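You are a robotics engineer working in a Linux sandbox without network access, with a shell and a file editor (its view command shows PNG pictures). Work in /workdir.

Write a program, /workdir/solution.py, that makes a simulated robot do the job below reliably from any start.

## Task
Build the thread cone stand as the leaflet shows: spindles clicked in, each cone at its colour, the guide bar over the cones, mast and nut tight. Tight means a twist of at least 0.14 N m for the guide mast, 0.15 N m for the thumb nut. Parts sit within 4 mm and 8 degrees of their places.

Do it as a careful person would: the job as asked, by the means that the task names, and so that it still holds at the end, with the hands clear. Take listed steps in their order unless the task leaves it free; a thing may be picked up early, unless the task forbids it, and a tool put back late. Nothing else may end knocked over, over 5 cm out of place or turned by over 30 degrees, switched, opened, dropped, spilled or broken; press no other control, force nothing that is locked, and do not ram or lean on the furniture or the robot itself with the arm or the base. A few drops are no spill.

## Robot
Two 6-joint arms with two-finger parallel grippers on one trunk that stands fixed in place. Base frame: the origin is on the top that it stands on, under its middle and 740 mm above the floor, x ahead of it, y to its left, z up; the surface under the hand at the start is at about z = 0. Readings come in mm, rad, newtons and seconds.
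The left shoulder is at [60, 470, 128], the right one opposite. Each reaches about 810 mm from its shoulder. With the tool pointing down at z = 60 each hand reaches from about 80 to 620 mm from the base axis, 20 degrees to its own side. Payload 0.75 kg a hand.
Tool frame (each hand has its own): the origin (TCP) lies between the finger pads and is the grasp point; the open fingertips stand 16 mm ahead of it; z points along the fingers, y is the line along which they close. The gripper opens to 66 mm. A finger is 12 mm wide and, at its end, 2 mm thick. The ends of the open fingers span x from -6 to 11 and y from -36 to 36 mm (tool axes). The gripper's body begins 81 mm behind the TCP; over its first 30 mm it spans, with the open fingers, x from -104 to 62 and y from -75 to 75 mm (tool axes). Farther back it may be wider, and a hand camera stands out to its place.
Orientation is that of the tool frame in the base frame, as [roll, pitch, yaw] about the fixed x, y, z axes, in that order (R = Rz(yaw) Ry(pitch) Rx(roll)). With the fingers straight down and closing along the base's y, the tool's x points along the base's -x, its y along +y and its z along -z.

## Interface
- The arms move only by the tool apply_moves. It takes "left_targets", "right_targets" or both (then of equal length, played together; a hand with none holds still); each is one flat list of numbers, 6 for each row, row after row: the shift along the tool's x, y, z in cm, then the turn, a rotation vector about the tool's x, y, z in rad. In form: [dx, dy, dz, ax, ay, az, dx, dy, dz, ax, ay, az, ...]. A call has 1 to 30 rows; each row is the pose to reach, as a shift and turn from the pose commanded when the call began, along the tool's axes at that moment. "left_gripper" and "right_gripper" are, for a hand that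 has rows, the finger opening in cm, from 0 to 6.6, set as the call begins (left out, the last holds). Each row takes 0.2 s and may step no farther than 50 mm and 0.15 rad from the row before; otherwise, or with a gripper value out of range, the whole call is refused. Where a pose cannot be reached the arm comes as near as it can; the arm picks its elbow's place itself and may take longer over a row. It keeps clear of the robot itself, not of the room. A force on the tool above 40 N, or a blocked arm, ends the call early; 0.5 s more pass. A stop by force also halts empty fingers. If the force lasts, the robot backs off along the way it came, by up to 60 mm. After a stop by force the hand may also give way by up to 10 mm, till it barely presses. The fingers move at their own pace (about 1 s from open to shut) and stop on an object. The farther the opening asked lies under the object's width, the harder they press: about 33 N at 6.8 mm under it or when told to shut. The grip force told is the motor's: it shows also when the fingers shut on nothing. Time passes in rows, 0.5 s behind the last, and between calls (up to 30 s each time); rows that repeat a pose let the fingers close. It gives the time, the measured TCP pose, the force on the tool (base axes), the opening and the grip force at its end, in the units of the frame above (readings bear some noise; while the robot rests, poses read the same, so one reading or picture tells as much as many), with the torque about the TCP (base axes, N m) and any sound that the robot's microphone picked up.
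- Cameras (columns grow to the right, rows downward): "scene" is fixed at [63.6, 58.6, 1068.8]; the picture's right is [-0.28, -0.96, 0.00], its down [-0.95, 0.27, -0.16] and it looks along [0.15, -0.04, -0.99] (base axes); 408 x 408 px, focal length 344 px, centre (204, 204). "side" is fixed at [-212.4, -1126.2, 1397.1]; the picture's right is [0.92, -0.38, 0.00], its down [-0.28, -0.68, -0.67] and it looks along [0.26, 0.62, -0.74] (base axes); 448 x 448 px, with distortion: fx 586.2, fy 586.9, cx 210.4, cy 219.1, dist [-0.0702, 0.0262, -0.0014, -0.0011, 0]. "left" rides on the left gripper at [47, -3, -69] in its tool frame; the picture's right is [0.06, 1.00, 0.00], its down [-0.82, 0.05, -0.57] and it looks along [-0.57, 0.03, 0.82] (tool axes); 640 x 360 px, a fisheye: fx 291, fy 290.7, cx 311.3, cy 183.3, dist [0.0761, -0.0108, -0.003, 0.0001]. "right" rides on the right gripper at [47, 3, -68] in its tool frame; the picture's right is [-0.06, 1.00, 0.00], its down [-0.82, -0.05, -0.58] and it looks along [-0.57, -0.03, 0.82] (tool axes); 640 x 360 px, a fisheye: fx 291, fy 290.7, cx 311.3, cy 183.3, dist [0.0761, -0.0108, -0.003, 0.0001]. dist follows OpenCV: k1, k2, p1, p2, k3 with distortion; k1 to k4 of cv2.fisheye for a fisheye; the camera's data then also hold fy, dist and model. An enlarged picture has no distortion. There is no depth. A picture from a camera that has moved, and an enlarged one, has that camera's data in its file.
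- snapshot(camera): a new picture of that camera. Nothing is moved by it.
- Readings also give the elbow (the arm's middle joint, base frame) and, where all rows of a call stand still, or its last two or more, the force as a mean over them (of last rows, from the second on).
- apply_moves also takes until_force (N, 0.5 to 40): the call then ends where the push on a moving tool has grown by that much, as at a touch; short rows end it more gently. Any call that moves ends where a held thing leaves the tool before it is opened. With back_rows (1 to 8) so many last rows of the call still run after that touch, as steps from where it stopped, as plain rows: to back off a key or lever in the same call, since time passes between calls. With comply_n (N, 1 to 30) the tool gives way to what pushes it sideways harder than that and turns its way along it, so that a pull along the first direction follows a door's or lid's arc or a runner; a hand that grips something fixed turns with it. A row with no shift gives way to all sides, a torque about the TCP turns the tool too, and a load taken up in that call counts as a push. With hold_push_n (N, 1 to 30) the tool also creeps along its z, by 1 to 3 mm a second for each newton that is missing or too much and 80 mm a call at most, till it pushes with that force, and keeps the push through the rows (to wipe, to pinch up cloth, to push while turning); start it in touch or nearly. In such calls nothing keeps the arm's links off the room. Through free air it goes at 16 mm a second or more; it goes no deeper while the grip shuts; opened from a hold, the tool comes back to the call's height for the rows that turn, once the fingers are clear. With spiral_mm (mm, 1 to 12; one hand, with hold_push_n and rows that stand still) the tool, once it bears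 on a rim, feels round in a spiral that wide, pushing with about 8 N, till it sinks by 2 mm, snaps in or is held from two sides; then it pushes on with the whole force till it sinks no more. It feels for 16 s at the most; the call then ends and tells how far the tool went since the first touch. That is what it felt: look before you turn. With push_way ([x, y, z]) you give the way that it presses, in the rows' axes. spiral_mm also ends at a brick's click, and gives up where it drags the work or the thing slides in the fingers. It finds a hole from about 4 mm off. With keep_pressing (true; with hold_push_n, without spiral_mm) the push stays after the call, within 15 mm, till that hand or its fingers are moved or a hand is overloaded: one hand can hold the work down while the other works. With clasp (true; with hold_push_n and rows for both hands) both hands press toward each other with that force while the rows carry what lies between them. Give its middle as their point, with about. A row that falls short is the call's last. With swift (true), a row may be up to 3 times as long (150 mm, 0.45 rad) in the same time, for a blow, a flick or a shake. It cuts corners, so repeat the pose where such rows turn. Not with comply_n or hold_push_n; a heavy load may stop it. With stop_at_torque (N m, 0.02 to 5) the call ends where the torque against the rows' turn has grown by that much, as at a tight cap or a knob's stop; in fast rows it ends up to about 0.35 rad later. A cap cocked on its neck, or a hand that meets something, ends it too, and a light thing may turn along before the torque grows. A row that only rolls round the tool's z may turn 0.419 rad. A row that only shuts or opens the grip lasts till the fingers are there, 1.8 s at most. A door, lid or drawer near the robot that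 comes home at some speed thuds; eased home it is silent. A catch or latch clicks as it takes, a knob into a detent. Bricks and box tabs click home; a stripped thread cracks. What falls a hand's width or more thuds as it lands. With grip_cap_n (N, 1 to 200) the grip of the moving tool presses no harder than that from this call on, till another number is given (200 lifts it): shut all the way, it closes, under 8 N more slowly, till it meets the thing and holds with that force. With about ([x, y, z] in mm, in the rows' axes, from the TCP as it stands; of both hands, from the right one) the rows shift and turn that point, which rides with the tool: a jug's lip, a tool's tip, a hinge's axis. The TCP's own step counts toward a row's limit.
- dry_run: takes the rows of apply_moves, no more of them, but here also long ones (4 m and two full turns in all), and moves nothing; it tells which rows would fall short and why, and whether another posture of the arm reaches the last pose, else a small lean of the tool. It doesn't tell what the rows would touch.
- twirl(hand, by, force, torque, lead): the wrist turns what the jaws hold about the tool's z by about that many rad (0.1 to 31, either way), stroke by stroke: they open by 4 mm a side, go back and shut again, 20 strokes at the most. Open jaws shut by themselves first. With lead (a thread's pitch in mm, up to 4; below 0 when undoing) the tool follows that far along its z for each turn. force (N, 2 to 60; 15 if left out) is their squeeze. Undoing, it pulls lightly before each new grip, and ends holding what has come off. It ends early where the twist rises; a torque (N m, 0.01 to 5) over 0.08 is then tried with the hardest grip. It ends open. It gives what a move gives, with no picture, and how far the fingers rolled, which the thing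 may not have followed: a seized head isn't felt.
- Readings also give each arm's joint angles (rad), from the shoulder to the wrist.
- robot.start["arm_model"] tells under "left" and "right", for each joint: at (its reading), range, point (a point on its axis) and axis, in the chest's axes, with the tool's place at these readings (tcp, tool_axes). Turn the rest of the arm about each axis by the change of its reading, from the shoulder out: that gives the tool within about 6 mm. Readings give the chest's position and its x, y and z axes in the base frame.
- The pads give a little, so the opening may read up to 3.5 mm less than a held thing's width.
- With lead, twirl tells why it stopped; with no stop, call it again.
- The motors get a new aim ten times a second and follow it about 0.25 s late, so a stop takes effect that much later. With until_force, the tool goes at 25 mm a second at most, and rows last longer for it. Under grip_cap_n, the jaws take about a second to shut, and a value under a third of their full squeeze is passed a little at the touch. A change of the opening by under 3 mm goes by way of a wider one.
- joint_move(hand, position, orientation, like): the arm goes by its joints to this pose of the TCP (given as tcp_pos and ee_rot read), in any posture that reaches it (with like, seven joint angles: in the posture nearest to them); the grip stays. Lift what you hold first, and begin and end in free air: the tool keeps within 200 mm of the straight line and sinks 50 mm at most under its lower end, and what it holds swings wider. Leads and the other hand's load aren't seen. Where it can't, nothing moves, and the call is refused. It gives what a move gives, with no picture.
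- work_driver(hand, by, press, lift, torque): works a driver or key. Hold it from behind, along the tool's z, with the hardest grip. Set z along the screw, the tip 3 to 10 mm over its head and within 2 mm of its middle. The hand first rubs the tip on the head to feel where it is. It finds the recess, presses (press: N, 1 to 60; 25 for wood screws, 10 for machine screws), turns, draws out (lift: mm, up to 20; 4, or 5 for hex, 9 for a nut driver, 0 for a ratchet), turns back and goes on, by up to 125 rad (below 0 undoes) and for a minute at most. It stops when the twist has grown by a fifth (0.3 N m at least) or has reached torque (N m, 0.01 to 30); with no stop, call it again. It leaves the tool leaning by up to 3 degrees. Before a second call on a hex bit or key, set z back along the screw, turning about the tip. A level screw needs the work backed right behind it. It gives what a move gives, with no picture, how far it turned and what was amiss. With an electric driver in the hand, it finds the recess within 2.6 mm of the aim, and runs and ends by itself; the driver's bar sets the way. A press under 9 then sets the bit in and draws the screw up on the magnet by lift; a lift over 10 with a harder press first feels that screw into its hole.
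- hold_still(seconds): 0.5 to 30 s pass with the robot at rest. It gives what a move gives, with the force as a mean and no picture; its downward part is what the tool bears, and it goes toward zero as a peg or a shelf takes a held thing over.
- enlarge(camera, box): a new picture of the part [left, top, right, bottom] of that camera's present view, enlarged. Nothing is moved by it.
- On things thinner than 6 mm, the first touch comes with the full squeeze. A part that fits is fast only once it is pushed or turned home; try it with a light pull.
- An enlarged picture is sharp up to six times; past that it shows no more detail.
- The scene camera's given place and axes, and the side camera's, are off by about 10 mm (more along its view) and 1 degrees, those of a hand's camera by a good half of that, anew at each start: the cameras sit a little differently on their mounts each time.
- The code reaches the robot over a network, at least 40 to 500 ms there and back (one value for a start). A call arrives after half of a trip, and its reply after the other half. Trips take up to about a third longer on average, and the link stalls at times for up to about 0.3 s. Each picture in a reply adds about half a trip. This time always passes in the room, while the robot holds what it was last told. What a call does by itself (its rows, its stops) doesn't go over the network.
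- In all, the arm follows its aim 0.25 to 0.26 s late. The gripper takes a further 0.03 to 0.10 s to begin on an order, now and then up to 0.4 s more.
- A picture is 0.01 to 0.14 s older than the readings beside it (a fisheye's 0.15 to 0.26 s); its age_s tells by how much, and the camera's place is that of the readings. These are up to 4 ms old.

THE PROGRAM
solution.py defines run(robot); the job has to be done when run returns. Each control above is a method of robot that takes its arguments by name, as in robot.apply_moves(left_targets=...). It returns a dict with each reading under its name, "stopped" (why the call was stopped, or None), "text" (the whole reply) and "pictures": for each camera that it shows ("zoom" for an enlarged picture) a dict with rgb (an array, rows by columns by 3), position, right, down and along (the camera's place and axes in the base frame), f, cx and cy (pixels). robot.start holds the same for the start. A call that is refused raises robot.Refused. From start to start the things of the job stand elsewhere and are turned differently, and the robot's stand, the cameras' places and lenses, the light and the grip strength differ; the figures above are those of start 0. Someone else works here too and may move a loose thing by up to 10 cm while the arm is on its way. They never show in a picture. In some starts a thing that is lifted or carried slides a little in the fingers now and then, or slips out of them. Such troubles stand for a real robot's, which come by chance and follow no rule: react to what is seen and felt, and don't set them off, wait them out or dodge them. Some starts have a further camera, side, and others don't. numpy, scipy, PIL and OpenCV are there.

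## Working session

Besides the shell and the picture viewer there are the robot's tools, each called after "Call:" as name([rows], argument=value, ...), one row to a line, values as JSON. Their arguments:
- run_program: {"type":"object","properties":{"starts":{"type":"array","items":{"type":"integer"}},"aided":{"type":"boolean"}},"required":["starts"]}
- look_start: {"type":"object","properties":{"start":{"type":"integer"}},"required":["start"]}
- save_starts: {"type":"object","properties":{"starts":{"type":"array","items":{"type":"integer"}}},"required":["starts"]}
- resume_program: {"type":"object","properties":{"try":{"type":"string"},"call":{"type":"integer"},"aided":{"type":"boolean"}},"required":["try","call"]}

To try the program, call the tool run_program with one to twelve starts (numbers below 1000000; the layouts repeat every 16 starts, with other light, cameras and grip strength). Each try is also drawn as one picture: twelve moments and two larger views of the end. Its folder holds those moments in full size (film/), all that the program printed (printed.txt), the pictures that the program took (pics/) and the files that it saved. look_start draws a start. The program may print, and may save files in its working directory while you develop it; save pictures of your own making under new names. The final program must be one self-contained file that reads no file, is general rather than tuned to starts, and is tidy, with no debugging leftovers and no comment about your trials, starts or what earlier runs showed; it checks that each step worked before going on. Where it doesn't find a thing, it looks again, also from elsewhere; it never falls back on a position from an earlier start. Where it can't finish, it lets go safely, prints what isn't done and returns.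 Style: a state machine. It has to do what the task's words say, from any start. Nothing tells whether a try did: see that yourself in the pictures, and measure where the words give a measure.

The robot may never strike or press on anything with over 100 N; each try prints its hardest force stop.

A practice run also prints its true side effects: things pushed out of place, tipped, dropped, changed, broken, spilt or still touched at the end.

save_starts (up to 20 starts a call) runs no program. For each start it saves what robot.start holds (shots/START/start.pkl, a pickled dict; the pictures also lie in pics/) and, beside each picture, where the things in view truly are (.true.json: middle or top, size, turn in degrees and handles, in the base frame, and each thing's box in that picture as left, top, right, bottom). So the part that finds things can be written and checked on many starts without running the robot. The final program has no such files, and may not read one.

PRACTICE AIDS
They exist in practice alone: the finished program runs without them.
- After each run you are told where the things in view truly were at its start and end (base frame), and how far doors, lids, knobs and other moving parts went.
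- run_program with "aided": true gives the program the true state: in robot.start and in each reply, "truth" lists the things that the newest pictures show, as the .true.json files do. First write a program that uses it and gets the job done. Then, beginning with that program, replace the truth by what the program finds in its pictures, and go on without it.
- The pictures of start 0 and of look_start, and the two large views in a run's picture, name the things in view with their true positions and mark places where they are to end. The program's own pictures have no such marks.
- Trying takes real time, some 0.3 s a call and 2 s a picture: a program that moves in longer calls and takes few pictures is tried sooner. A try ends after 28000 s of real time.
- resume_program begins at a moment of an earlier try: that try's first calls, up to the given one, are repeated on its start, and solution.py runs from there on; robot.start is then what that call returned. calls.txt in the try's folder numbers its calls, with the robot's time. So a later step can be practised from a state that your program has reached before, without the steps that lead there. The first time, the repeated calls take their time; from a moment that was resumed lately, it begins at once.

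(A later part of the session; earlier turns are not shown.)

```bash
cd /workdir; ls -la src dev runs; wc -l src/*
```

```text
dev:
total 124
drwxr-xr-x 2 agent agent 4096 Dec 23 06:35 .
drwxr-xr-x 9 agent agent 4096 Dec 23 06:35 ..
-rw-r--r-- 1 agent agent  948 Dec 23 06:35 core.py
-rw-r--r-- 1 agent agent  703 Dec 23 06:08 e1.py
-rw-r--r-- 1 agent agent 1334 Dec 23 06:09 e2.py
-rw-r--r-- 1 agent agent 1649 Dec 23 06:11 e3.py
-rw-r--r-- 1 agent agent 1082 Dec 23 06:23 e4.py
-rw-r--r-- 1 agent agent 1324 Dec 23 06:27 e5.py
-rw-r--r-- 1 agent agent  662 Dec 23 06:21 kin.py
-rw-r--r-- 1 agent agent 1105 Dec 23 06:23 kin2.py
-rw-r--r-- 1 agent agent 1521 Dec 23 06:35 t1.py
-rw-r--r-- 1 agent agent 4351 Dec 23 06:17 trk.py
-rw-r--r-- 1 agent agent 2159 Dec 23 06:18 trk2.py
-rw-r--r-- 1 agent agent 3762 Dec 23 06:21 trk3.py
-rw-r--r-- 1 agent agent  970 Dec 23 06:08 v1.py
-rw-r--r-- 1 agent agent 1432 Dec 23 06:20 v10.py
-rw-r--r-- 1 agent agent 1790 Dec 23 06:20 v11.py
-rw-r--r-- 1 agent agent  792 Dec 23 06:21 v12.py
-rw-r--r-- 1 agent agent 1897 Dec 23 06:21 v13.py
-rw-r--r-- 1 agent agent  781 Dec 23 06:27 v14.py
-rw-r--r-- 1 agent agent  587 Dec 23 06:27 v15.py
-rw-r--r-- 1 agent agent  845 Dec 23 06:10 v2.py
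-rw-r--r-- 1 agent agent  266 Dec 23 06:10 v3.py
-rw-r--r-- 1 agent agent  879 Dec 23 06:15 v4.py
-rw-r--r-- 1 agent agent 2053 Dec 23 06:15 v5.py
-rw-r--r-- 1 agent agent  825 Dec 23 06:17 v6.py
-rw-r--r-- 1 agent agent  733 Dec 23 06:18 v7.py
-rw-r--r-- 1 agent agent  627 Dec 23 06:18 v8.py
-rw-r--r-- 1 agent agent 1260 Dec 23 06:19 v9.py
-rw-r--r-- 1 agent agent 2706 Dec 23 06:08 xlib.py

runs:
total 48
drwxr-xr-x 12 agent agent 4096 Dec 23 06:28 .
drwxr-xr-x  9 agent agent 4096 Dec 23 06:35 ..
drwxr-xr-x  4 agent agent 4096 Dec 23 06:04 002_start8
drwxr-xr-x  3 agent agent 4096 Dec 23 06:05 003_start1
drwxr-xr-x  4 agent agent 4096 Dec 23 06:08 004_start8
drwxr-xr-x  4 agent agent 4096 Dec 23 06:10 005_start8
drwxr-xr-x  4 agent agent 4096 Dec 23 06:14 006_start10
drwxr-xr-x  4 agent agent 4096 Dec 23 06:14 006_start4
drwxr-xr-x  4 agent agent 4096 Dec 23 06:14 006_start8
drwxr-xr-x  4 agent agent 4096 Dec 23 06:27 007_start26
drwxr-xr-x  4 agent agent 4096 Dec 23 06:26 007_start8
drwxr-xr-x  4 agent agent 4096 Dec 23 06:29 008_start8

src:
total 52
drwxr-xr-x 2 agent agent  4096 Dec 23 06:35 .
drwxr-xr-x 9 agent agent  4096 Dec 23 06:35 ..
-rw-r--r-- 1 agent agent   784 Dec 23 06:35 a_head.py
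-rw-r--r-- 1 agent agent  6291 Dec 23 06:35 b_geom.py
-rw-r--r-- 1 agent agent 13974 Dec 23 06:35 c_arm.py
-rw-r--r-- 1 agent agent 12743 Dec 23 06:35 d_locate.py
   22 src/a_head.py
  185 src/b_geom.py
  300 src/c_arm.py
  221 src/d_locate.py
  728 total
```

```bash
cd /workdir; cat src/a_head.py src/b_geom.py src/c_arm.py
```

```text
"""Builds the thread cone stand: mast, spindles, adapters, cones, guide bar and thumb nut.

Lengths are in mm, angles in rad, forces in N. Poses are 4 x 4 matrices.
"""

import cv2
import numpy as np
from scipy.linalg import block_diag
from scipy.ndimage import gaussian_filter1d
from scipy.optimize import least_squares
from scipy.spatial.transform import Rotation

# ---------------------------------------------------------------- the kit

MAT_TOP = 9.0
MAT_HALF = np.array([150.0, 400.0])
MAT_COLOUR = np.array([68.0, 84.0, 68.0])
BASE_TOP = 25.0
BASE_HALF = np.array([50.0, 155.0])
BASE_COLOUR = np.array([135.0, 152.0, 128.0])
SEATS = (118.0, 50.0, -50.0, -118.0)
THREAD_COLOURS = {"cream": (215, 190, 140), "amber": (205, 140, 40), "red": (125, 35, 45), "black": (42, 38, 35)}


# ---------------------------------------------------------------- geometry

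UP = np.array([0.0, 0.0, 1.0])
DOWN = np.diag([-1.0, 1.0, -1.0])


def unit(v):
    v = np.asarray(v, float)
    return v / np.maximum(np.linalg.norm(v, axis=-1, keepdims=True), 1e-12)


def length(v):
    return np.linalg.norm(v, axis=-1)


def turn(vector):
    """Rotation matrices of rotation vectors."""
    vector = np.array(vector, float)
    return Rotation.from_rotvec(vector.reshape(-1, 3)).as_matrix().reshape(vector.shape + (3,))


def turn_vector(R):
    return Rotation.from_matrix(np.array(R).reshape(-1, 3, 3)).as_rotvec().reshape(R.shape[:-1])


def about(axis, angle):
    """Rotation matrices about a coordinate axis (0, 1 or 2)."""
    angle = np.asarray(angle, float)
    i, j = (axis + 1) % 3, (axis + 2) % 3
    R = np.zeros(angle.shape + (3, 3))
    R[..., axis, axis] = 1
    R[..., i, i] = R[..., j, j] = np.cos(angle)
    R[..., j, i] = np.sin(angle)
    R[..., i, j] = -np.sin(angle)
    return R


def pose(R=np.eye(3), p=(0, 0, 0)):
    R, p = np.asarray(R, float), np.asarray(p, float)
    T = np.zeros(np.broadcast_shapes(R.shape[:-2], p.shape[:-1]) + (4, 4))
    T[..., :3, :3], T[..., :3, 3], T[..., 3, 3] = R, p, 1
    return T


def inverse(T):
    Rt = np.swapaxes(T[..., :3, :3], -1, -2)
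    return pose(Rt, -(Rt @ T[..., :3, 3:])[..., 0])


def carry(T, points):
    """Points (n, 3), or a single point, carried by one pose or by a stack of poses."""
    points = np.asarray(points, float)
    if points.ndim == 1:
        return T[..., :3, :3] @ points + T[..., :3, 3]
    return points @ np.swapaxes(T[..., :3, :3], -1, -2) + T[..., None, :3, 3]


def shifted(T, shift):
    return pose(T[..., :3, :3], T[..., :3, 3] + shift)


def nudged(T, x):
    """T shifted by x[:3] and turned about its own origin by x[3:], both in world axes."""
    x = np.asarray(x, float)
    return pose(turn(x[..., 3:]) @ T[..., :3, :3], T[..., :3, 3] + x[..., :3])


def difference(A, B):
    """The x for which nudged(B, x) is A."""
    R = A[..., :3, :3] @ np.swapaxes(B[..., :3, :3], -1, -2)
    return np.concatenate([A[..., :3, 3] - B[..., :3, 3], turn_vector(R)], -1)


def blend(A, B, share):
    return nudged(A, np.multiply.outer(share, difference(B, A)))


def flat_pose(x, y, yaw, z=0.0):
    return pose(about(2, yaw), (x, y, z))


def yaw_of(T):
    return np.arctan2(T[1, 0], T[0, 0])


def axis_pose(foot, axis):
    """The pose at foot whose z is axis, turned no more than that needs."""
    axis = unit(axis)
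    hinge = np.cross(UP, axis)
    hinge = unit(hinge) if length(hinge) > 1e-9 else np.array([1.0, 0.0, 0.0])
    return pose(turn(hinge * np.arccos(np.clip(axis[2], -1, 1))), foot)


def tilt_of(T):
    return np.arccos(np.clip(T[..., 2, 2], -1, 1))


def grid(*axes):
    return np.stack(np.meshgrid(*axes, indexing="ij"), -1).reshape(-1, len(axes)).astype(float)


def span(half, step):
    n = int(round(half / step))
    return np.arange(-n, n + 1) * step


def nearest_rotation(M):
    u, _, v = np.linalg.svd(M)
    return u @ v


def sample(image, uv):
    """The image's values at an array of pixel positions."""
    flat = np.asarray(uv, np.float32).reshape(-1, 2)
    count = len(flat)
    maps = np.zeros((count // 1024 + 1, 1024, 2), np.float32)
    maps.reshape(-1, 2)[:count] = flat
    values = cv2.remap(image, maps, None, cv2.INTER_LINEAR, borderMode=cv2.BORDER_REPLICATE)
    return values.reshape((-1,) + image.shape[2:])[:count].reshape(uv.shape[:-1] + image.shape[2:])


def summit(before, peak, after):
    """Where the parabola through three equally spaced values peaks, in steps from the middle."""
    return np.clip(0.5 * (before - after) / np.minimum(before - 2 * peak + after, -1e-9), -1, 1)


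class View:
    """A picture with its lens and its pose (x right, y down, z along the view)."""

    def __init__(self, picture):
        self.rgb = np.asarray(picture["rgb"], np.float32)
        self.size = np.array(self.rgb.shape[1::-1])
        self.focal = np.array([picture["f"], picture.get("fy", picture["f"])], float)
        self.centre = np.array([picture["cx"], picture["cy"]], float)
        self.fisheye = np.array(picture["dist"], float) if picture.get("model") == "fisheye" else None
        axes = np.column_stack([picture[name] for name in ("right", "down", "along")])
        self.told = pose(nearest_rotation(axes), picture["position"])
        self.T = self.told
        self.cache = {}

    @property
    def eye(self):
        return self.T[:3, 3]

    def project(self, points, T=None):
        T = self.T if T is None else T
        return self.lens((np.asarray(points, float) - T[:3, 3]) @ T[:3, :3])

    def lens(self, local):
        if self.fisheye is None:
            return local[..., :2] / np.maximum(local[..., 2:], 1e-3) * self.focal + self.centre
        off = np.maximum(np.hypot(local[..., 0], local[..., 1]), 1e-9)
        bent = self.bend(np.minimum(np.arctan2(off, local[..., 2]), 1.6))
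        return local[..., :2] * (bent / off)[..., None] * self.focal + self.centre

    def bend(self, angle):
        return angle * np.polyval(np.r_[self.fisheye[::-1], 1], angle ** 2)

    def rays(self, uv):
        xy = (np.asarray(uv, float) - self.centre) / self.focal
        if self.fisheye is None:
            local = np.concatenate([xy, np.ones_like(xy[..., :1])], -1)
        else:
            angles = np.linspace(0, 1.5, 300)
            angle = np.interp(length(xy), self.bend(angles), angles)[..., None]
            local = np.concatenate([unit(xy) * np.sin(angle), np.cos(angle)], -1)
        return unit(local) @ self.T[:3, :3].T

    def on_level(self, uv, z):
        rays = self.rays(uv)
        return self.eye + rays * ((z - self.eye[2]) / np.minimum(rays[..., 2:], -1e-3))

    def inside(self, uv, margin=0.0):
        return ((uv >= margin) & (uv <= self.size - 1 - margin)).all(-1)

    def scale(self, point):
        """Pixels to a millimetre at that point."""
        return self.focal[0] / length(point - self.eye)

    def from_above(self, T, x, y):
        """The picture laid on the x-y plane of T, at the given coordinates (rows, columns)."""
        uv = self.project(carry(T, grid(x, y, [0.0]))).reshape(len(x), len(y), 2)
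        return sample(self.rgb, uv), self.inside(uv)


# ---------------------------------------------------------------- arms

class Trouble(Exception):
    """A step did not work out; the state machine looks again and decides anew."""


class Linkage:
    """Nominal kinematics of one arm. Angles: base, shoulder, elbow, roll, pitch, spin."""

    JOINTS = [0, 1, 3, 4, 5, 6]

    def __init__(self, model, chest):
        points = np.array(model["point"], float)[self.JOINTS] + chest
        axes = np.array(model["axis"], float)[self.JOINTS]
        tcp = np.array(model["tcp"], float) + chest
        self.shoulder, elbow, wrist = points[1], points[2], points[4]
        self.upper, self.fore, self.hand = length(elbow - self.shoulder), length(wrist - elbow), length(tcp - wrist)
        self.sign = np.ones(6)
        self.sign[[0, 3, 5]] = np.sign([axes[0, 2], axes[3] @ (wrist - elbow), axes[5] @ (tcp - wrist)])
        q = np.array(model["at"])[self.JOINTS] * self.sign
        outward = (elbow - self.shoulder) @ about(2, q[0])
        self.crank = np.arctan2(outward[0], outward[2]) - q[1]
        self.limits = np.sort(np.array(model["range"], float)[self.JOINTS] * self.sign[:, None], axis=1)
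        self.start = pose(nearest_rotation(np.array(model["tool_axes"], float).T), tcp)

    def forward(self, q):
        """The tool's pose, the elbow and the wrist."""
        base = about(2, q[..., 0])
        elbow = self.shoulder + (base @ about(1, q[..., 1] + self.crank))[..., 2] * self.upper
        fore = base @ about(1, q[..., 1] + q[..., 2])
        wrist = elbow + fore[..., 2] * self.fore
        R = fore @ about(2, q[..., 3]) @ about(1, q[..., 4]) @ about(2, q[..., 5])
        return pose(R, wrist + R[..., 2] * self.hand), elbow, wrist

    def backward(self, T):
        w = T[..., :3, 3] - T[..., :3, 2] * self.hand - self.shoulder
        out = np.hypot(w[..., 0], w[..., 1])
        cosine = (out ** 2 + w[..., 2] ** 2 - self.upper ** 2 - self.fore ** 2) / (2 * self.upper * self.fore)
        bend = np.arccos(np.clip(cosine, -1, 1))
        lift = np.arctan2(out, w[..., 2]) - np.arctan2(self.fore * np.sin(bend), self.upper + self.fore * np.cos(bend))
        base = np.arctan2(w[..., 1], w[..., 0])
        M = np.swapaxes(about(2, base) @ about(1, lift + bend), -1, -2) @ T[..., :3, :3]
        return np.stack([base, lift - self.crank, bend + self.crank, np.arctan2(M[..., 1, 2], M[..., 0, 2]),
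                         np.arccos(np.clip(M[..., 2, 2], -1, 1)), np.arctan2(M[..., 2, 1], -M[..., 2, 0])], -1)

    def jacobian(self, q):
        """How the tool shifts and turns (rows) with each joint (columns)."""
        moved = self.forward(q + 1e-5 * np.eye(6))[0]
        return difference(moved, self.forward(q)[0]).T / 1e-5

    def weight(self, q):
        """Rough torques of the arm's own weight on each joint, in N m."""
        T, elbow, wrist = self.forward(q)
        base = about(2, q[..., 0])
        fore = unit(wrist - elbow)
        pitch = (base @ about(1, q[..., 1] + q[..., 2]) @ about(2, q[..., 3]))[..., 1]
        masses = [(0.8, (self.shoulder + elbow) / 2), (0.7, (elbow + wrist) / 2), (0.75, carry(T, [-15, 0, -105]))]
        joints = [(base[..., 1], self.shoulder, 0), (base[..., 1], elbow, 1), (fore, wrist, 2), (pitch, wrist, 2)]
        torques = np.zeros(q.shape)
        for k, (axis, origin, first) in enumerate(joints):
            for mass, middle in masses[first:]:
                torques[..., k + 1] += (np.cross(middle - origin, -0.00981 * mass * UP) * axis).sum(-1)
        return torques

    def slack(self, q):
        """How far (rad) a posture stays from the joints' limits and from the singular postures."""
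        room = np.minimum(q - self.limits[:, 0], self.limits[:, 1] - q).min(-1)
        return np.minimum(room, np.minimum(q[..., 2] - self.crank - 0.12, q[..., 4] - 0.12))


class Calibration:
    """Where tool and camera truly are for given readings, learnt from located pictures.

    Parameters: joint offsets (6), sag under weight (4), shift and tilt of the arm's foot (5),
    shift and turn of the camera on its mount (6).
    """

    SPREAD = np.r_[[0.04, 0.03, 0.03, 0.05, 0.05, 0.06], [0.002, 0.004, 0.008, 0.008],
                   [25, 25, 8, 0.004, 0.004], [8, 6, 8, 0.012, 0.012, 0.012]]
    USUAL = np.r_[np.zeros(6), [0, -0.002, -0.005, -0.004], np.zeros(11)]
    SCATTER = np.r_[[0.25] * 3, [0.0007] * 3]

    def __init__(self, linkage, camera):
        self.linkage = linkage
        self.told_mount = inverse(linkage.start) @ camera
        self.theta = self.USUAL.copy()
        self.cov = np.diag(self.SPREAD ** 2)
        self.sightings = []
        self.mount_sighting = None

    def foot(self, theta):
        shoulder = pose(p=self.linkage.shoulder)
        return nudged(shoulder, np.r_[theta[10:15], 0]) @ inverse(shoulder)

    def bias(self, q, theta):
        return theta[:6] + np.r_[0, theta[6:10], 0] * self.linkage.weight(q)

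    def tool(self, q, theta=None):
        theta = self.theta if theta is None else theta
        return self.foot(theta) @ self.linkage.forward(q + self.bias(q, theta))[0]

    def mount(self, theta=None):
        return nudged(self.told_mount, (self.theta if theta is None else theta)[15:])

    def camera(self, q, theta=None):
        return self.tool(q, theta) @ self.mount(theta)

    def posture(self, T):
        """The readings at which the tool truly has the pose T."""
        q = self.linkage.backward(inverse(self.foot(self.theta)) @ T)
        return q - self.bias(q - self.theta[:6], self.theta)

    def doubt(self, q):
        """Covariance of the camera's predicted pose."""
        here = self.camera(q)
        J = np.array([difference(self.camera(q, self.theta + step), here) for step in np.diag(self.SPREAD) * 1e-3])
        J = J.T / (self.SPREAD * 1e-3)
        return J @ self.cov @ J.T + np.diag((2 * self.SCATTER) ** 2)

    @staticmethod
    def root(information, scatter):
        capped = information - information @ np.linalg.solve(information + np.diag(scatter ** -2.0), information)
        values, vectors = np.linalg.eigh((capped + capped.T) / 2)
        return (vectors * np.sqrt(np.maximum(values, 0))).T

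    def learn_mount(self, mount, information):
        self.mount_sighting = (mount, self.root(information, np.r_[[0.15] * 3, [0.002] * 3]))
        self.refit()

    def learn(self, q, camera, information):
        """Takes in a located picture; it replaces an older one from nearly the same posture."""
        self.sightings = [s for s in self.sightings if np.abs(s[0] - q).max() > 0.08]
        self.sightings.append((q, camera, self.root(information, self.SCATTER)))
        self.refit()

    def refit(self):
        def misfits(theta):
            rows = []
            if self.sightings:
                q, cameras, roots = (np.array(column) for column in zip(*self.sightings))
                rows.append((roots @ difference(self.camera(q, theta), cameras)[..., None])[..., 0])
            if self.mount_sighting:
                mount, root = self.mount_sighting
                rows.append([root @ difference(self.mount(theta), mount)])
            return np.concatenate(rows)

        for repeat in range(4):
            r = misfits(self.theta)
            J = np.stack([misfits(self.theta + step) - r for step in np.diag(self.SPREAD) * 1e-4], -1) / 1e-4
            trust = 1 / np.sqrt(1 + (r ** 2).sum(1) / 20) if repeat else np.ones(len(r))
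            J, r = (J * trust[:, None, None]).reshape(-1, len(self.theta)), (r * trust[:, None]).ravel()
            H = J.T @ J + np.eye(len(self.theta))
            self.theta = self.theta - np.linalg.solve(H, J.T @ r + (self.theta - self.USUAL) / self.SPREAD) * self.SPREAD
        self.cov = np.linalg.inv(H) * np.outer(self.SPREAD, self.SPREAD)


class Link:
    """The connection to the robot; it keeps the newest readings."""

    def __init__(self, robot):
        self.robot = robot
        self.readings = robot.start
        self.heard = ""

    def call(self, control, **arguments):
        try:
            reply = getattr(self.robot, control)(**arguments)
        except self.robot.Refused as refusal:
            raise Trouble(f"{control} was refused: {refusal}") from refusal
        if "time_s" in reply:
            self.readings = reply
            self.heard += str(reply.get("sound") or "")
        return reply

    def picture(self, camera, box=None):
        if box is None:
            return View(self.call("snapshot", camera=camera)["pictures"][camera])
        return View(self.call("enlarge", camera=camera, box=[int(round(edge)) for edge in box])["pictures"]["zoom"])


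class Arm:
    """One arm: moves to true poses, making up for the joints' lag behind their commands."""

    STIFFNESS = np.array([60.0, 330.0, 250.0, 20.0, 100.0, 10.0])

    def __init__(self, link, side):
        start = link.robot.start
        self.link, self.side = link, side
        self.linkage = Linkage(start["arm_model"][side], np.array(start["chest position"], float))
        self.lens = View(start["pictures"][side])
        self.calibration = Calibration(self.linkage, self.lens.told)
        self.fix = np.eye(4)
        self.learnt_lag = np.zeros((2, 6))
        self.part = self.hold = None
        self.forget_command()

    def read(self, name):
        return np.array(self.link.readings[f"{self.side}_{name}"], float)

    @property
    def q(self):
        return self.read("joint angles")[Linkage.JOINTS] * self.linkage.sign

    @property
    def width(self):
        return float(self.read("width"))

    @property
    def force(self):
        return self.read("mean force" if f"{self.side}_mean force" in self.link.readings else "wrist_force")

    @property
    def tool(self):
        return self.fix @ self.calibration.tool(self.q)

    def posture(self, T):
        return self.calibration.posture(inverse(self.fix) @ T)

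    def lag(self, q):
        """Command minus reading, for each joint when it moves backward (row 0) and forward (row 1)."""
        load = self.linkage.weight(q)
        back = np.array([-3.5, -8.0 - 6.3 * load[1], -11.0, -4.0, -5.0, -6.0])
        forth = np.array([3.5, 3.0 - 1.2 * load[1], 4.0, 4.0, 7.0, 6.0])
        return np.array([back, forth]) / 1000 + self.learnt_lag

    def forget_command(self):
        """After the robot has moved by its own rules, the command is only roughly known."""
        self.command = self.q + self.lag(self.q).mean(0)
        self.unsure = np.ones(6, bool)

    def send(self, commands, grip=None, rest=1, **options):
        """Plays joint commands as rows, in as many calls as that takes. False if it was stopped."""
        rows = []
        for aim in commands:
            last = rows[-1] if rows else self.command
            step = difference(self.linkage.forward(aim)[0], self.linkage.forward(last)[0])
            pieces = int(max(length(step[:3]) / 44, length(step[3:]) / 0.135)) + 1
            rows += [last + (aim - last) * (i + 1) / pieces for i in range(pieces)]
        rows += [rows[-1] if rows else self.command] * rest
        for first in range(0, len(rows), 30):
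            batch = np.array(rows[first:first + 30])
            steps = inverse(self.linkage.forward(self.command)[0]) @ self.linkage.forward(batch)[0]
            targets = np.c_[steps[:, :3, 3] / 10, turn_vector(steps[:, :3, :3])]
            arguments = {f"{self.side}_targets": targets.ravel().tolist(), **options}
            if grip is not None and first == 0:
                arguments[f"{self.side}_gripper"] = float(np.clip(grip / 10, 0, 6.6))
            reply = self.link.call("apply_moves", **arguments)
            self.command = batch[-1]
            if reply["stopped"]:
                self.forget_command()
                return False
        return True

    def follow(self, path, grip=None, free=True, **options):
        """Runs through postures (as read). In free air, what is left over at the end teaches the lag."""
        begin = at = self.q
        commands, command, heading = [], self.command, np.zeros(6, int)
        for q in path:
            moves = np.abs(q - at) > 0.0018
            heading = np.where(moves, np.sign(q - at), heading).astype(int)
            at = np.where(moves | (heading * (q - at) > 0), q, at)
            back, forth = self.lag(q)
            command = np.select([heading > 0, heading < 0], [at + forth, at + back], command)
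            commands.append(command)
        if not self.send(commands, grip, **options):
            raise Trouble(f"the {self.side} arm was stopped: {self.link.readings['stopped']}")
        if free:
            short = at - self.q
            for joint in np.nonzero(heading)[0]:
                if self.unsure[joint]:
                    self.command[joint] -= short[joint]
                    self.unsure[joint] = abs(self.q[joint] - begin[joint]) < 0.004
                else:
                    self.learnt_lag[int(heading[joint] > 0), joint] += 0.3 * np.clip(short[joint], -0.015, 0.015)

    def line(self, T, step=12.0, start=None):
        """Postures on the straight way to the pose T."""
        start = self.tool if start is None else start
        way = difference(T, start)
        count = int(max(length(way[:3]) / step, length(way[3:]) / 0.1)) + 1
        return self.posture(blend(start, T, np.arange(1, count + 1) / count))

    def glide(self, T, step=12.0, **options):
        path = self.line(T, step)
        if self.linkage.slack(path).min() < 0:
            raise Trouble(f"the {self.side} arm cannot reach there")
        self.follow(path, **options)

    def settle(self, T, within=1.0, tries=4):
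        """Repeats the move until the readings put the tool at T."""
        for _ in range(tries):
            miss = difference(T, self.tool)
            if length(miss[:3]) < within and length(miss[3:]) < 0.012:
                break
            self.glide(T, 8.0)

    def fingers(self, opening, force=200.0, rows=6):
        self.send([], opening, rest=rows, grip_cap_n=force)
```

```bash
cd /workdir; cat src/d_locate.py dev/core.py dev/t1.py dev/xlib.py
```

```text
# ---------------------------------------------------------------- locating a camera by the base and the mat

class Edges:
    """Short straight edge pieces. Seen from above, each is brighter to the left of its run."""

    def __init__(self, lines):
        pieces = []
        for a, b, kind, channel, step in lines:
            a, b = np.array(a, float), np.array(b, float)
            n = max(1, round(length(b - a) / step))
            pieces += [(a + (b - a) * (i + 0.1) / n, a + (b - a) * (i + 0.9) / n, kind, channel) for i in range(n)]
        self.a, self.b, self.kind, self.channel = (np.array(column) for column in zip(*pieces))


def outline(x0, x1, y0, y1, z, inset=0.0):
    """The four sides of a rectangle, counter-clockwise, each shortened by inset at both ends."""
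    corners = np.array([(x1, y0, z), (x1, y1, z), (x0, y1, z), (x0, y0, z)], float)
    sides = zip(corners, np.roll(corners, -1, 0))
    return [(a + unit(b - a) * inset, b - unit(b - a) * inset) for a, b in sides]


def base_edges():
    lines = [(a, b, "base", 1, 14) for a, b in outline(-BASE_HALF[0], BASE_HALF[0], -BASE_HALF[1], BASE_HALF[1], BASE_TOP)]
    lines += [(a, b, "label", -1, 12) for y in SEATS for a, b in outline(-44.4, -31.6, y - 19.4, y + 19.4, BASE_TOP, 2.5)]
    return Edges(lines)


def mat_edges():
    lines = [(b, a, "mat", 0, 20) for a, b in outline(-149.0, 149.0, -398.4, 398.4, MAT_TOP)]
    lines += [((x, -380, MAT_TOP), (x, 380, MAT_TOP), "grid", 1, 20) for x in (np.arange(14) - 6.5) * 19.96]
    lines += [((-130, y, MAT_TOP), (130, y, MAT_TOP), "grid", 1, 20) for y in np.arange(-19, 20) * 19.975]
    return Edges(lines)


def base_picture(per_mm, margin=20):
    """The base from above as logarithmic colours; the labels are left blank, their frames drawn."""
    k = 8
    half = BASE_HALF + margin
    image = np.full((int(2 * half[0] * k), int(2 * half[1] * k), 3), (68, 84, 68), np.float32)

    def paint(x0, x1, y0, y1, colour):
        image[int((x0 + half[0]) * k):int((x1 + half[0]) * k), int((y0 + half[1]) * k):int((y1 + half[1]) * k)] = colour

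    paint(-BASE_HALF[0], BASE_HALF[0], -BASE_HALF[1], BASE_HALF[1], BASE_COLOUR)
    for y, colour in zip(SEATS, THREAD_COLOURS.values()):
        paint(-45, -31, y - 20, y + 20, (215, 205, 185))
        paint(-44.3, -31.7, y - 19.3, y + 19.3, colour)
        cv2.circle(image, (int((y + half[1]) * k), int(half[0] * k)), int(3.3 * k), (35, 42, 35), -1)
    image = cv2.resize(image, None, fx=per_mm / k, fy=per_mm / k, interpolation=cv2.INTER_AREA)
    return np.log(cv2.GaussianBlur(image, (0, 0), max(0.7, 0.6 * per_mm)) + 20)


def cells(half, per_mm):
    return (np.arange(int(round(2 * half * per_mm))) + 0.5) / per_mm - half


class Bench:
    """The mat and the stand's base. Their edges tell where a camera truly is."""

    MARKS = ([(0, y, 9, 9) for y in SEATS] + [(-38, y + end, 11, 12) for y in SEATS for end in (-16, 16)]
             + [(x, y, 12, 12) for x in (-50, 50) for y in (-155, 155)])

    def __init__(self):
        self.base = self.mat = None
        self.base_edges, self.mat_edges = base_edges(), mat_edges()
        self.pictures = {per_mm: base_picture(per_mm) for per_mm in (0.25, 1, 2)}

    def search_base(self, view, around, reach, angles):
        """The best match for the whole base near a flat pose, and its score."""
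        best = (-1.0, around)
        x, y = cells(BASE_HALF[0] + 20 + reach, 0.25), cells(BASE_HALF[1] + 20 + reach, 0.25)
        for angle in angles:
            T = around @ flat_pose(0, 0, angle)
            image = np.log(view.from_above(shifted(T, BASE_TOP * UP), x, y)[0] + 20)
            match = cv2.matchTemplate(image, self.pictures[0.25], cv2.TM_CCOEFF_NORMED)
            i, j = np.unravel_index(match.argmax(), match.shape)
            if match[i, j] > best[0]:
                best = (match[i, j], T @ flat_pose(4 * i - reach, 4 * j - reach, 0))
        return best

    def marks(self, view, base, reach, per_mm):
        """Holes, label ends and corners of the base that show clearly: their places and pixels."""
        top = shifted(base, BASE_TOP * UP)
        half = (BASE_HALF + 20).astype(int)
        image = np.log(view.from_above(top, cells(half[0] + reach, per_mm), cells(half[1] + reach, per_mm))[0] + 20)
        places, pixels = [], []
        for x, y, a, b in self.MARKS:
            r0, r1, c0, c1 = np.array([x - a + half[0], x + a + half[0], y - b + half[1], y + b + half[1]]).astype(int) * per_mm
            extra = 2 * reach * per_mm
            match = cv2.matchTemplate(image[r0:r1 + extra, c0:c1 + extra], self.pictures[per_mm][r0:r1, c0:c1],
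                                      cv2.TM_CCOEFF_NORMED)
            i, j = np.unravel_index(match.argmax(), match.shape)
            if match[i, j] > 0.78 and 0 < i < extra and 0 < j < extra:
                found = np.array([i + summit(*match[i - 1:i + 2, j]), j + summit(*match[i, j - 1:j + 2])]) / per_mm - reach
                places.append((x, y, BASE_TOP))
                pixels.append(view.project(carry(top, [x + found[0], y + found[1], 0])))
        return np.array(places).reshape(-1, 3), np.array(pixels).reshape(-1, 2)

    def fit_marks(self, view, spread):
        """Moves the view onto the base's marks, from up to a few centimetres off."""
        prior, x = view.T, np.zeros(6)
        for reach, per_mm, noise in ((24, 1, 3.0), (8, 2, 1.0)):
            places, pixels = self.marks(view, self.base, reach, per_mm)
            if len(places) < 5:
                view.T = prior
                return False
            points = carry(self.base, places)
            x = least_squares(lambda x: np.r_[(view.project(points, nudged(prior, x)) - pixels).ravel() / noise, x / spread],
                              x, loss="cauchy", x_scale=spread).x
            view.T = nudged(prior, x)
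        return True

    def base_colour(self, view):
        """The base's colour in this picture, as a logarithm; from the mat if the base is out of view."""
        for T, points, gain in ((self.base, grid(span(25, 6) + 8, span(145, 10), [BASE_TOP]), 1.0),
                                (self.mat, grid(span(140, 10), span(390, 10), [MAT_TOP]), BASE_COLOUR / MAT_COLOUR)):
            if T is None:
                continue
            uv = view.project(carry(T, points))
            colours = sample(view.rgb, uv[view.inside(uv, 2)]) + 2
            green = colours[(colours[:, 1] > 1.03 * colours[:, 0]) & (colours[:, 1] > 35)]
            if len(green) > 25:
                green = green[green[:, 1] > 0.75 * np.percentile(green[:, 1], 90 if T is self.base else 55)]
                return np.log(np.median(green, 0) * gain)
        return np.log(BASE_COLOUR)

    def measure(self, view, T, edges, reach, reference):
        """Where the edge pieces show: their middles, the pixels found and the normals in the picture."""
        run = np.linspace(0, 1, 11)[None, :, None]
        points = carry(T, edges.a[:, None] * (1 - run) + edges.b[:, None] * run)
        middles, uv = points[:, 5], view.project(points)
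        sight = unit(middles - view.eye)
        is_grid = edges.kind == "grid"
        usable = view.inside(uv, reach + 4).all(1) & (sight @ view.T[:3, 2] > 0.3) & (sight[:, 2] < -0.3)
        usable &= length(uv[:, -1] - uv[:, 0]) > np.where(is_grid, 10, 4)
        for height in (0, BASE_TOP - MAT_TOP):
            local = carry(inverse(self.base), middles + sight * height / np.minimum(sight[:, 2:], -0.1))
            usable &= ~(is_grid & (np.abs(local[:, :2]) < BASE_HALF + 8).all(1))
        middles, uv, kind, channel = middles[usable], uv[usable], edges.kind[usable], edges.channel[usable]
        rows = np.arange(len(uv))
        normals = unit(uv[:, -1] - uv[:, 0]) @ np.array([[0.0, -1.0], [1.0, 0.0]])
        if not len(rows):
            return middles, uv[:, 5], normals
        offsets = span(reach + 4, 0.5)
        patches = sample(view.rgb, uv[:, :, None] + normals[:, None, None] * offsets[:, None])
        profiles = patches.mean(1)
        slopes = 2 * gaussian_filter1d(profiles, 1.6, axis=1, order=1)
        ridges = -4 * gaussian_filter1d(profiles[..., 1], 2.0, axis=1, order=2, truncate=6)
        inward = profiles[:, -3:].mean(1) - profiles[:, :3].mean(1)
        response = np.select([kind[:, None] == "grid", kind[:, None] == "label"],
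                             [ridges, (slopes * unit(inward)[:, None]).sum(-1)], slopes[rows, :, channel])
        j = response[:, 8:-8].argmax(1) + 8
        before, peak, after = response[rows, j - 1], response[rows, j], response[rows, j + 1]
        found = uv[:, 5] + normals * (offsets[j] + 0.5 * summit(before, peak, after))[:, None]
        right, left = (np.log(profiles[rows, j + side] + 2) - reference for side in (-6, 6))
        even = np.all([patches[rows, :, j + side, 1].std(1) < 0.1 * profiles[rows, j + side, 1] for side in (-6, 6)], 0)

        def green(colour, darkest, brightest):
            return (colour[:, 1] - colour[:, 0] > -0.05) & (colour[:, 1] > darkest) & (colour[:, 1] < brightest)

        fits = np.select(
            [kind == "base", kind == "mat", kind == "grid"],
            [green(left, -0.4, 0.3) & green(right, -1.2, -0.2) & even,
             green(right, -1.1, -0.3) & (left[:, 0] - right[:, 0] > 0.3) & even,
             green(left, -1.1, -0.3) & green(right, -1.1, -0.3) & even & (np.abs(left - right)[:, 1] < 0.04) & (peak > 0.6)],
            green(right, -0.4, 0.3) & even & (peak > 10))
        good = fits & (peak > before) & (peak >= after)
        return middles[good], found[good], normals[good]

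    def fit_edges(self, view, doubt, base_doubt=0.05, reaches=(7, 4, 2.5)):
        """Refines the view's pose from a prediction with covariance doubt. The base may have slid
        on the mat by base_doubt (mm). Gives the information gained, the base's pose and the number
        of pieces that agree on the base and on the mat."""
        prior, base_prior, x = view.T, self.base, np.zeros(9)
        firmness = block_diag(np.linalg.inv(doubt), np.diag(np.array([base_doubt, base_doubt, base_doubt / 150]) ** -2.0))
        steps = np.diag([1e-2] * 3 + [1e-5] * 3 + [1e-2, 1e-2, 1e-5])
        base = base_prior
        for reach in reaches:
            reference = self.base_colour(view)
            sets = [self.measure(view, base, self.base_edges, reach, reference)]
            if self.mat is not None:
                sets.append(self.measure(view, self.mat, self.mat_edges, reach, reference))
            points, found, normals = (np.concatenate(column) for column in zip(*sets))
            on_base = np.arange(len(points)) < len(sets[0][0])
            local = carry(inverse(base), points)

            def misfits(x):
                now = np.where(on_base[:, None], carry(base_prior @ flat_pose(*x[6:]), local), points)
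                return ((view.project(now, nudged(prior, x[:6])) - found) * normals).sum(1)

            r = misfits(x)
            J = np.stack([(misfits(x + step) - r) / step.max() for step in steps], 1)
            noise = np.where(on_base, 0.7, 1.0) * max(0.16 * reach, 0.4)
            change, trust = np.zeros(9), np.ones(len(r))
            for _ in range(10):
                weighted = J * (trust / noise ** 2)[:, None]
                change = -np.linalg.solve(weighted.T @ J + firmness, weighted.T @ r + firmness @ x)
                trust = 1 / (1 + ((r + J @ change) / (2 * noise)) ** 2) ** 2
            x = x + change
            view.T, base = nudged(prior, x[:6]), base_prior @ flat_pose(*x[6:])
        agree = trust > 0.4
        return (weighted.T @ J)[:6, :6], base, int((agree & on_base).sum()), int((agree & ~on_base).sum())

    def find_mat(self, view):
        """The mat's pose from the outline of the green area round the base."""
        x, y = cells(440, 0.5), cells(640, 0.5)
        image, shown = view.from_above(shifted(self.base, MAT_TOP * UP), x, y)
        colour = np.log(cv2.GaussianBlur(image, (0, 0), 1) + 2) - self.base_colour(view)
        green = shown & (colour[..., 1] - colour[..., 0] > -0.04) & (colour[..., 1] > -1.1)
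        green = cv2.morphologyEx(green.astype(np.uint8), cv2.MORPH_OPEN, np.ones((5, 5), np.uint8))
        count, labels, stats, _ = cv2.connectedComponentsWithStats(green)
        if count < 2:
            return None
        i, j = np.nonzero(labels == 1 + stats[1:, cv2.CC_STAT_AREA].argmax())
        middle, sides, angle = cv2.minAreaRect(np.c_[x[i], y[j]].astype(np.float32))
        if abs(max(sides) - 2 * MAT_HALF[1]) > 30 or abs(min(sides) - 2 * MAT_HALF[0]) > 25:
            return None
        yaw = (np.radians(angle) + (np.pi / 2 if sides[0] > sides[1] else 0) + np.pi / 2) % np.pi - np.pi / 2
        return self.base @ flat_pose(*middle, yaw)
import glob,pickle,sys
for _f in sorted(glob.glob('/workdir/src/*.py')): exec(compile(open(_f).read(),_f,'exec'))
np.set_printoptions(linewidth=200,precision=2,suppress=True)
def bgr(v): return np.ascontiguousarray(np.clip(v.rgb if hasattr(v,'rgb') else v,0,255).astype(np.uint8)[:,:,::-1])
def montage(ims,n,name='/workdir/tmp/a.png',size=None):
    if size: ims=[cv2.resize(i,size,interpolation=cv2.INTER_AREA if i.shape[1]>size[0] else cv2.INTER_CUBIC) for i in ims]
    H=max(i.shape[0] for i in ims);W=max(i.shape[1] for i in ims)
    ims=[cv2.copyMakeBorder(i,0,H-i.shape[0],0,W-i.shape[1],cv2.BORDER_CONSTANT) for i in ims]
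    ims+=[np.zeros_like(ims[0])]*(-len(ims)%n)
    cv2.imwrite(name,np.vstack([np.hstack(ims[i:i+n]) for i in range(0,len(ims),n)]))
def dots(im,uv,col=(0,0,255),r=1):
    for u in np.reshape(uv,(-1,2)):
        if np.abs(u).max()<5000: cv2.circle(im,(int(round(u[0]*4)),int(round(u[1]*4))),r*4,col,-1,cv2.LINE_AA,2)
from core import *
import time
for st,B in ((8,(320,-40)),(4,(320,60)),(10,(270,-90))):
    D=pickle.load(open(f'/workdir/runs/006_start{st}/log.pkl','rb')); S=D['start']
    b=Bench(); b.base=flat_pose(*B,0); b.mat=flat_pose(B[0]+34.8,B[1]-.1,0)
    for h in ('right','left'):
      for src in ('cam','read'):
        lk=Linkage(S['arm_model'][h],np.array(S['chest position'])); cal=Calibration(lk,View(S['pictures'][h]).told); E=[];t=time.time();N=[]
        for e in D['log']:
            if e['cam']!=h or e['box']: continue
            v=View(e['pic']); qr=np.array(e['read'][h+'_joint angles'])[lk.JOINTS]*lk.sign
            q=lk.backward(v.told@inverse(cal.told_mount)) if src=='cam' else qr
            v.T=pred=cal.camera(q); doubt=cal.doubt(q)
            if len(cal.sightings)<1 or np.sqrt(np.diag(doubt))[:3].max()>1.5:
                ok=b.fit_marks(v,np.r_[[15.]*3,[.07]*3]); doubt=np.diag(np.r_[[5.]*3,[.03]*3]**2)
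            I,base,n1,n2=b.fit_edges(v,doubt); cal.learn(q,v.T,I); E.append(difference(v.T,pred)); N.append(n1+n2)
        E=np.array(E); r=np.array([difference(s[1],cal.camera(s[0])) for s in cal.sightings])
        print(st,h,src,'pred',length(E[:,:3]).round(1),'\n    fit',r[:,:3].std(0),np.degrees(r[:,3:].std(0)),'mount',cal.theta[15:18],'foot',cal.theta[10:13],'sag',cal.theta[6:10]*1000,min(N),'%.1fs'%(time.time()-t))
print(lk.upper,lk.fore,lk.hand,lk.crank,lk.sign,lk.weight(np.array([0.97, 0.22, 1.37, 0.0, 1.55, 0.97])),lk.weight(np.array([0.66, -0.27, 1.85, 0.0, 1.56, 0.66])))
import numpy as np, pickle, cv2
from scipy.spatial.transform import Rotation as Rot
def rpy(r): return Rot.from_euler('xyz', r).as_matrix()
def rv(v): return Rot.from_rotvec(v).as_matrix()
def lg(R): return Rot.from_matrix(R).as_rotvec()
DOWN=np.diag([-1.,1,-1])
class X:
    def __init__(s, robot):
        s.r=robot; s.last=robot.start; s.log=[]; s.n=0
    def pose(s,h): return np.array(s.last[h+'_tcp_pos'],float), rpy(s.last[h+'_ee_rot'])
    def call(s,name,**k):
        r=getattr(s.r,name)(**k); s.n+=1
        if 'time_s' in r: s.last=r
        return r
    def go(s,h,p,R=None,step=30,grip=None,rstep=0.12,**k):
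        p0,R0=s.pose(h)
        if R is None: R=R0
        d=R0.T@(np.array(p,float)-p0); w=lg(R0.T@R)
        n=int(max(1,np.ceil(np.linalg.norm(d)/step),np.ceil(np.linalg.norm(w)/rstep)))
        if n>30:
            s.go(h,p0+R0@d*0.5,R0@rv(w*.5),step,grip,rstep); return s.go(h,p,R,step,grip,rstep,**k)
        rows=[x for i in range(1,n+1) for x in list(d*i/n/10)+list(w*i/n)]
        a={h+'_targets':[float(x) for x in rows]}
        if grip is not None: a[h+'_gripper']=grip/10
        r=s.call('apply_moves',**a,**k)
        if r['stopped']: print('STOP',r['stopped'])
        return r
    def rel(s,h,d,w=(0,0,0),n=1,hold=0,grip=None,**k):
        p0,R0=s.pose(h); d=R0.T@np.array(d,float); w=R0.T@np.array(w,float)
        rows=[x for i in list(range(1,n+1))+[n]*hold for x in list(d*i/n/10)+list(w*i/n)]
        a={h+'_targets':[float(x) for x in rows]}
        if grip is not None: a[h+'_gripper']=grip/10
        r=s.call('apply_moves',**a,**k)
        if r['stopped']: print('STOP',r['stopped'])
        return r
    def pic(s,cam,box=None,tag=''):
        r=s.call('snapshot',camera=cam) if box is None else s.call('enlarge',camera=cam,box=[int(b) for b in box])
        p=r['pictures'][cam if box is None else 'zoom']
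        s.log.append(dict(tag=tag,cam=cam,box=box,pic=p,read={k:v for k,v in s.last.items() if k not in('pictures','text')}))
        return p
    def save(s,name='log.pkl'):
        pickle.dump(dict(log=s.log,start={k:v for k,v in s.r.start.items()}),open(name,'wb'))
def project(c,P):
    P=np.atleast_2d(P)-c['position']; x,y,z=P@c['right'],P@c['down'],P@c['along']
    if c.get('model')=='fisheye':
        r=np.hypot(x,y); t=np.arctan2(r,z); k=c['dist']; td=t*(1+k[0]*t**2+k[1]*t**4+k[2]*t**6+k[3]*t**8); s=td/np.maximum(r,1e-9)
        return np.c_[c['f']*x*s+c['cx'],c['fy']*y*s+c['cy']]
    x,y=x/z,y/z
    if c.get('model')=='radial':
        k=c['dist']; r2=x*x+y*y; g=1+k[0]*r2+k[1]*r2**2+k[4]*r2**3
        x,y=x*g+2*k[2]*x*y+k[3]*(r2+2*x*x), y*g+k[2]*(r2+2*y*y)+2*k[3]*x*y
    return np.c_[c['f']*x+c['cx'],c.get('fy',c['f'])*y+c['cy']]
```

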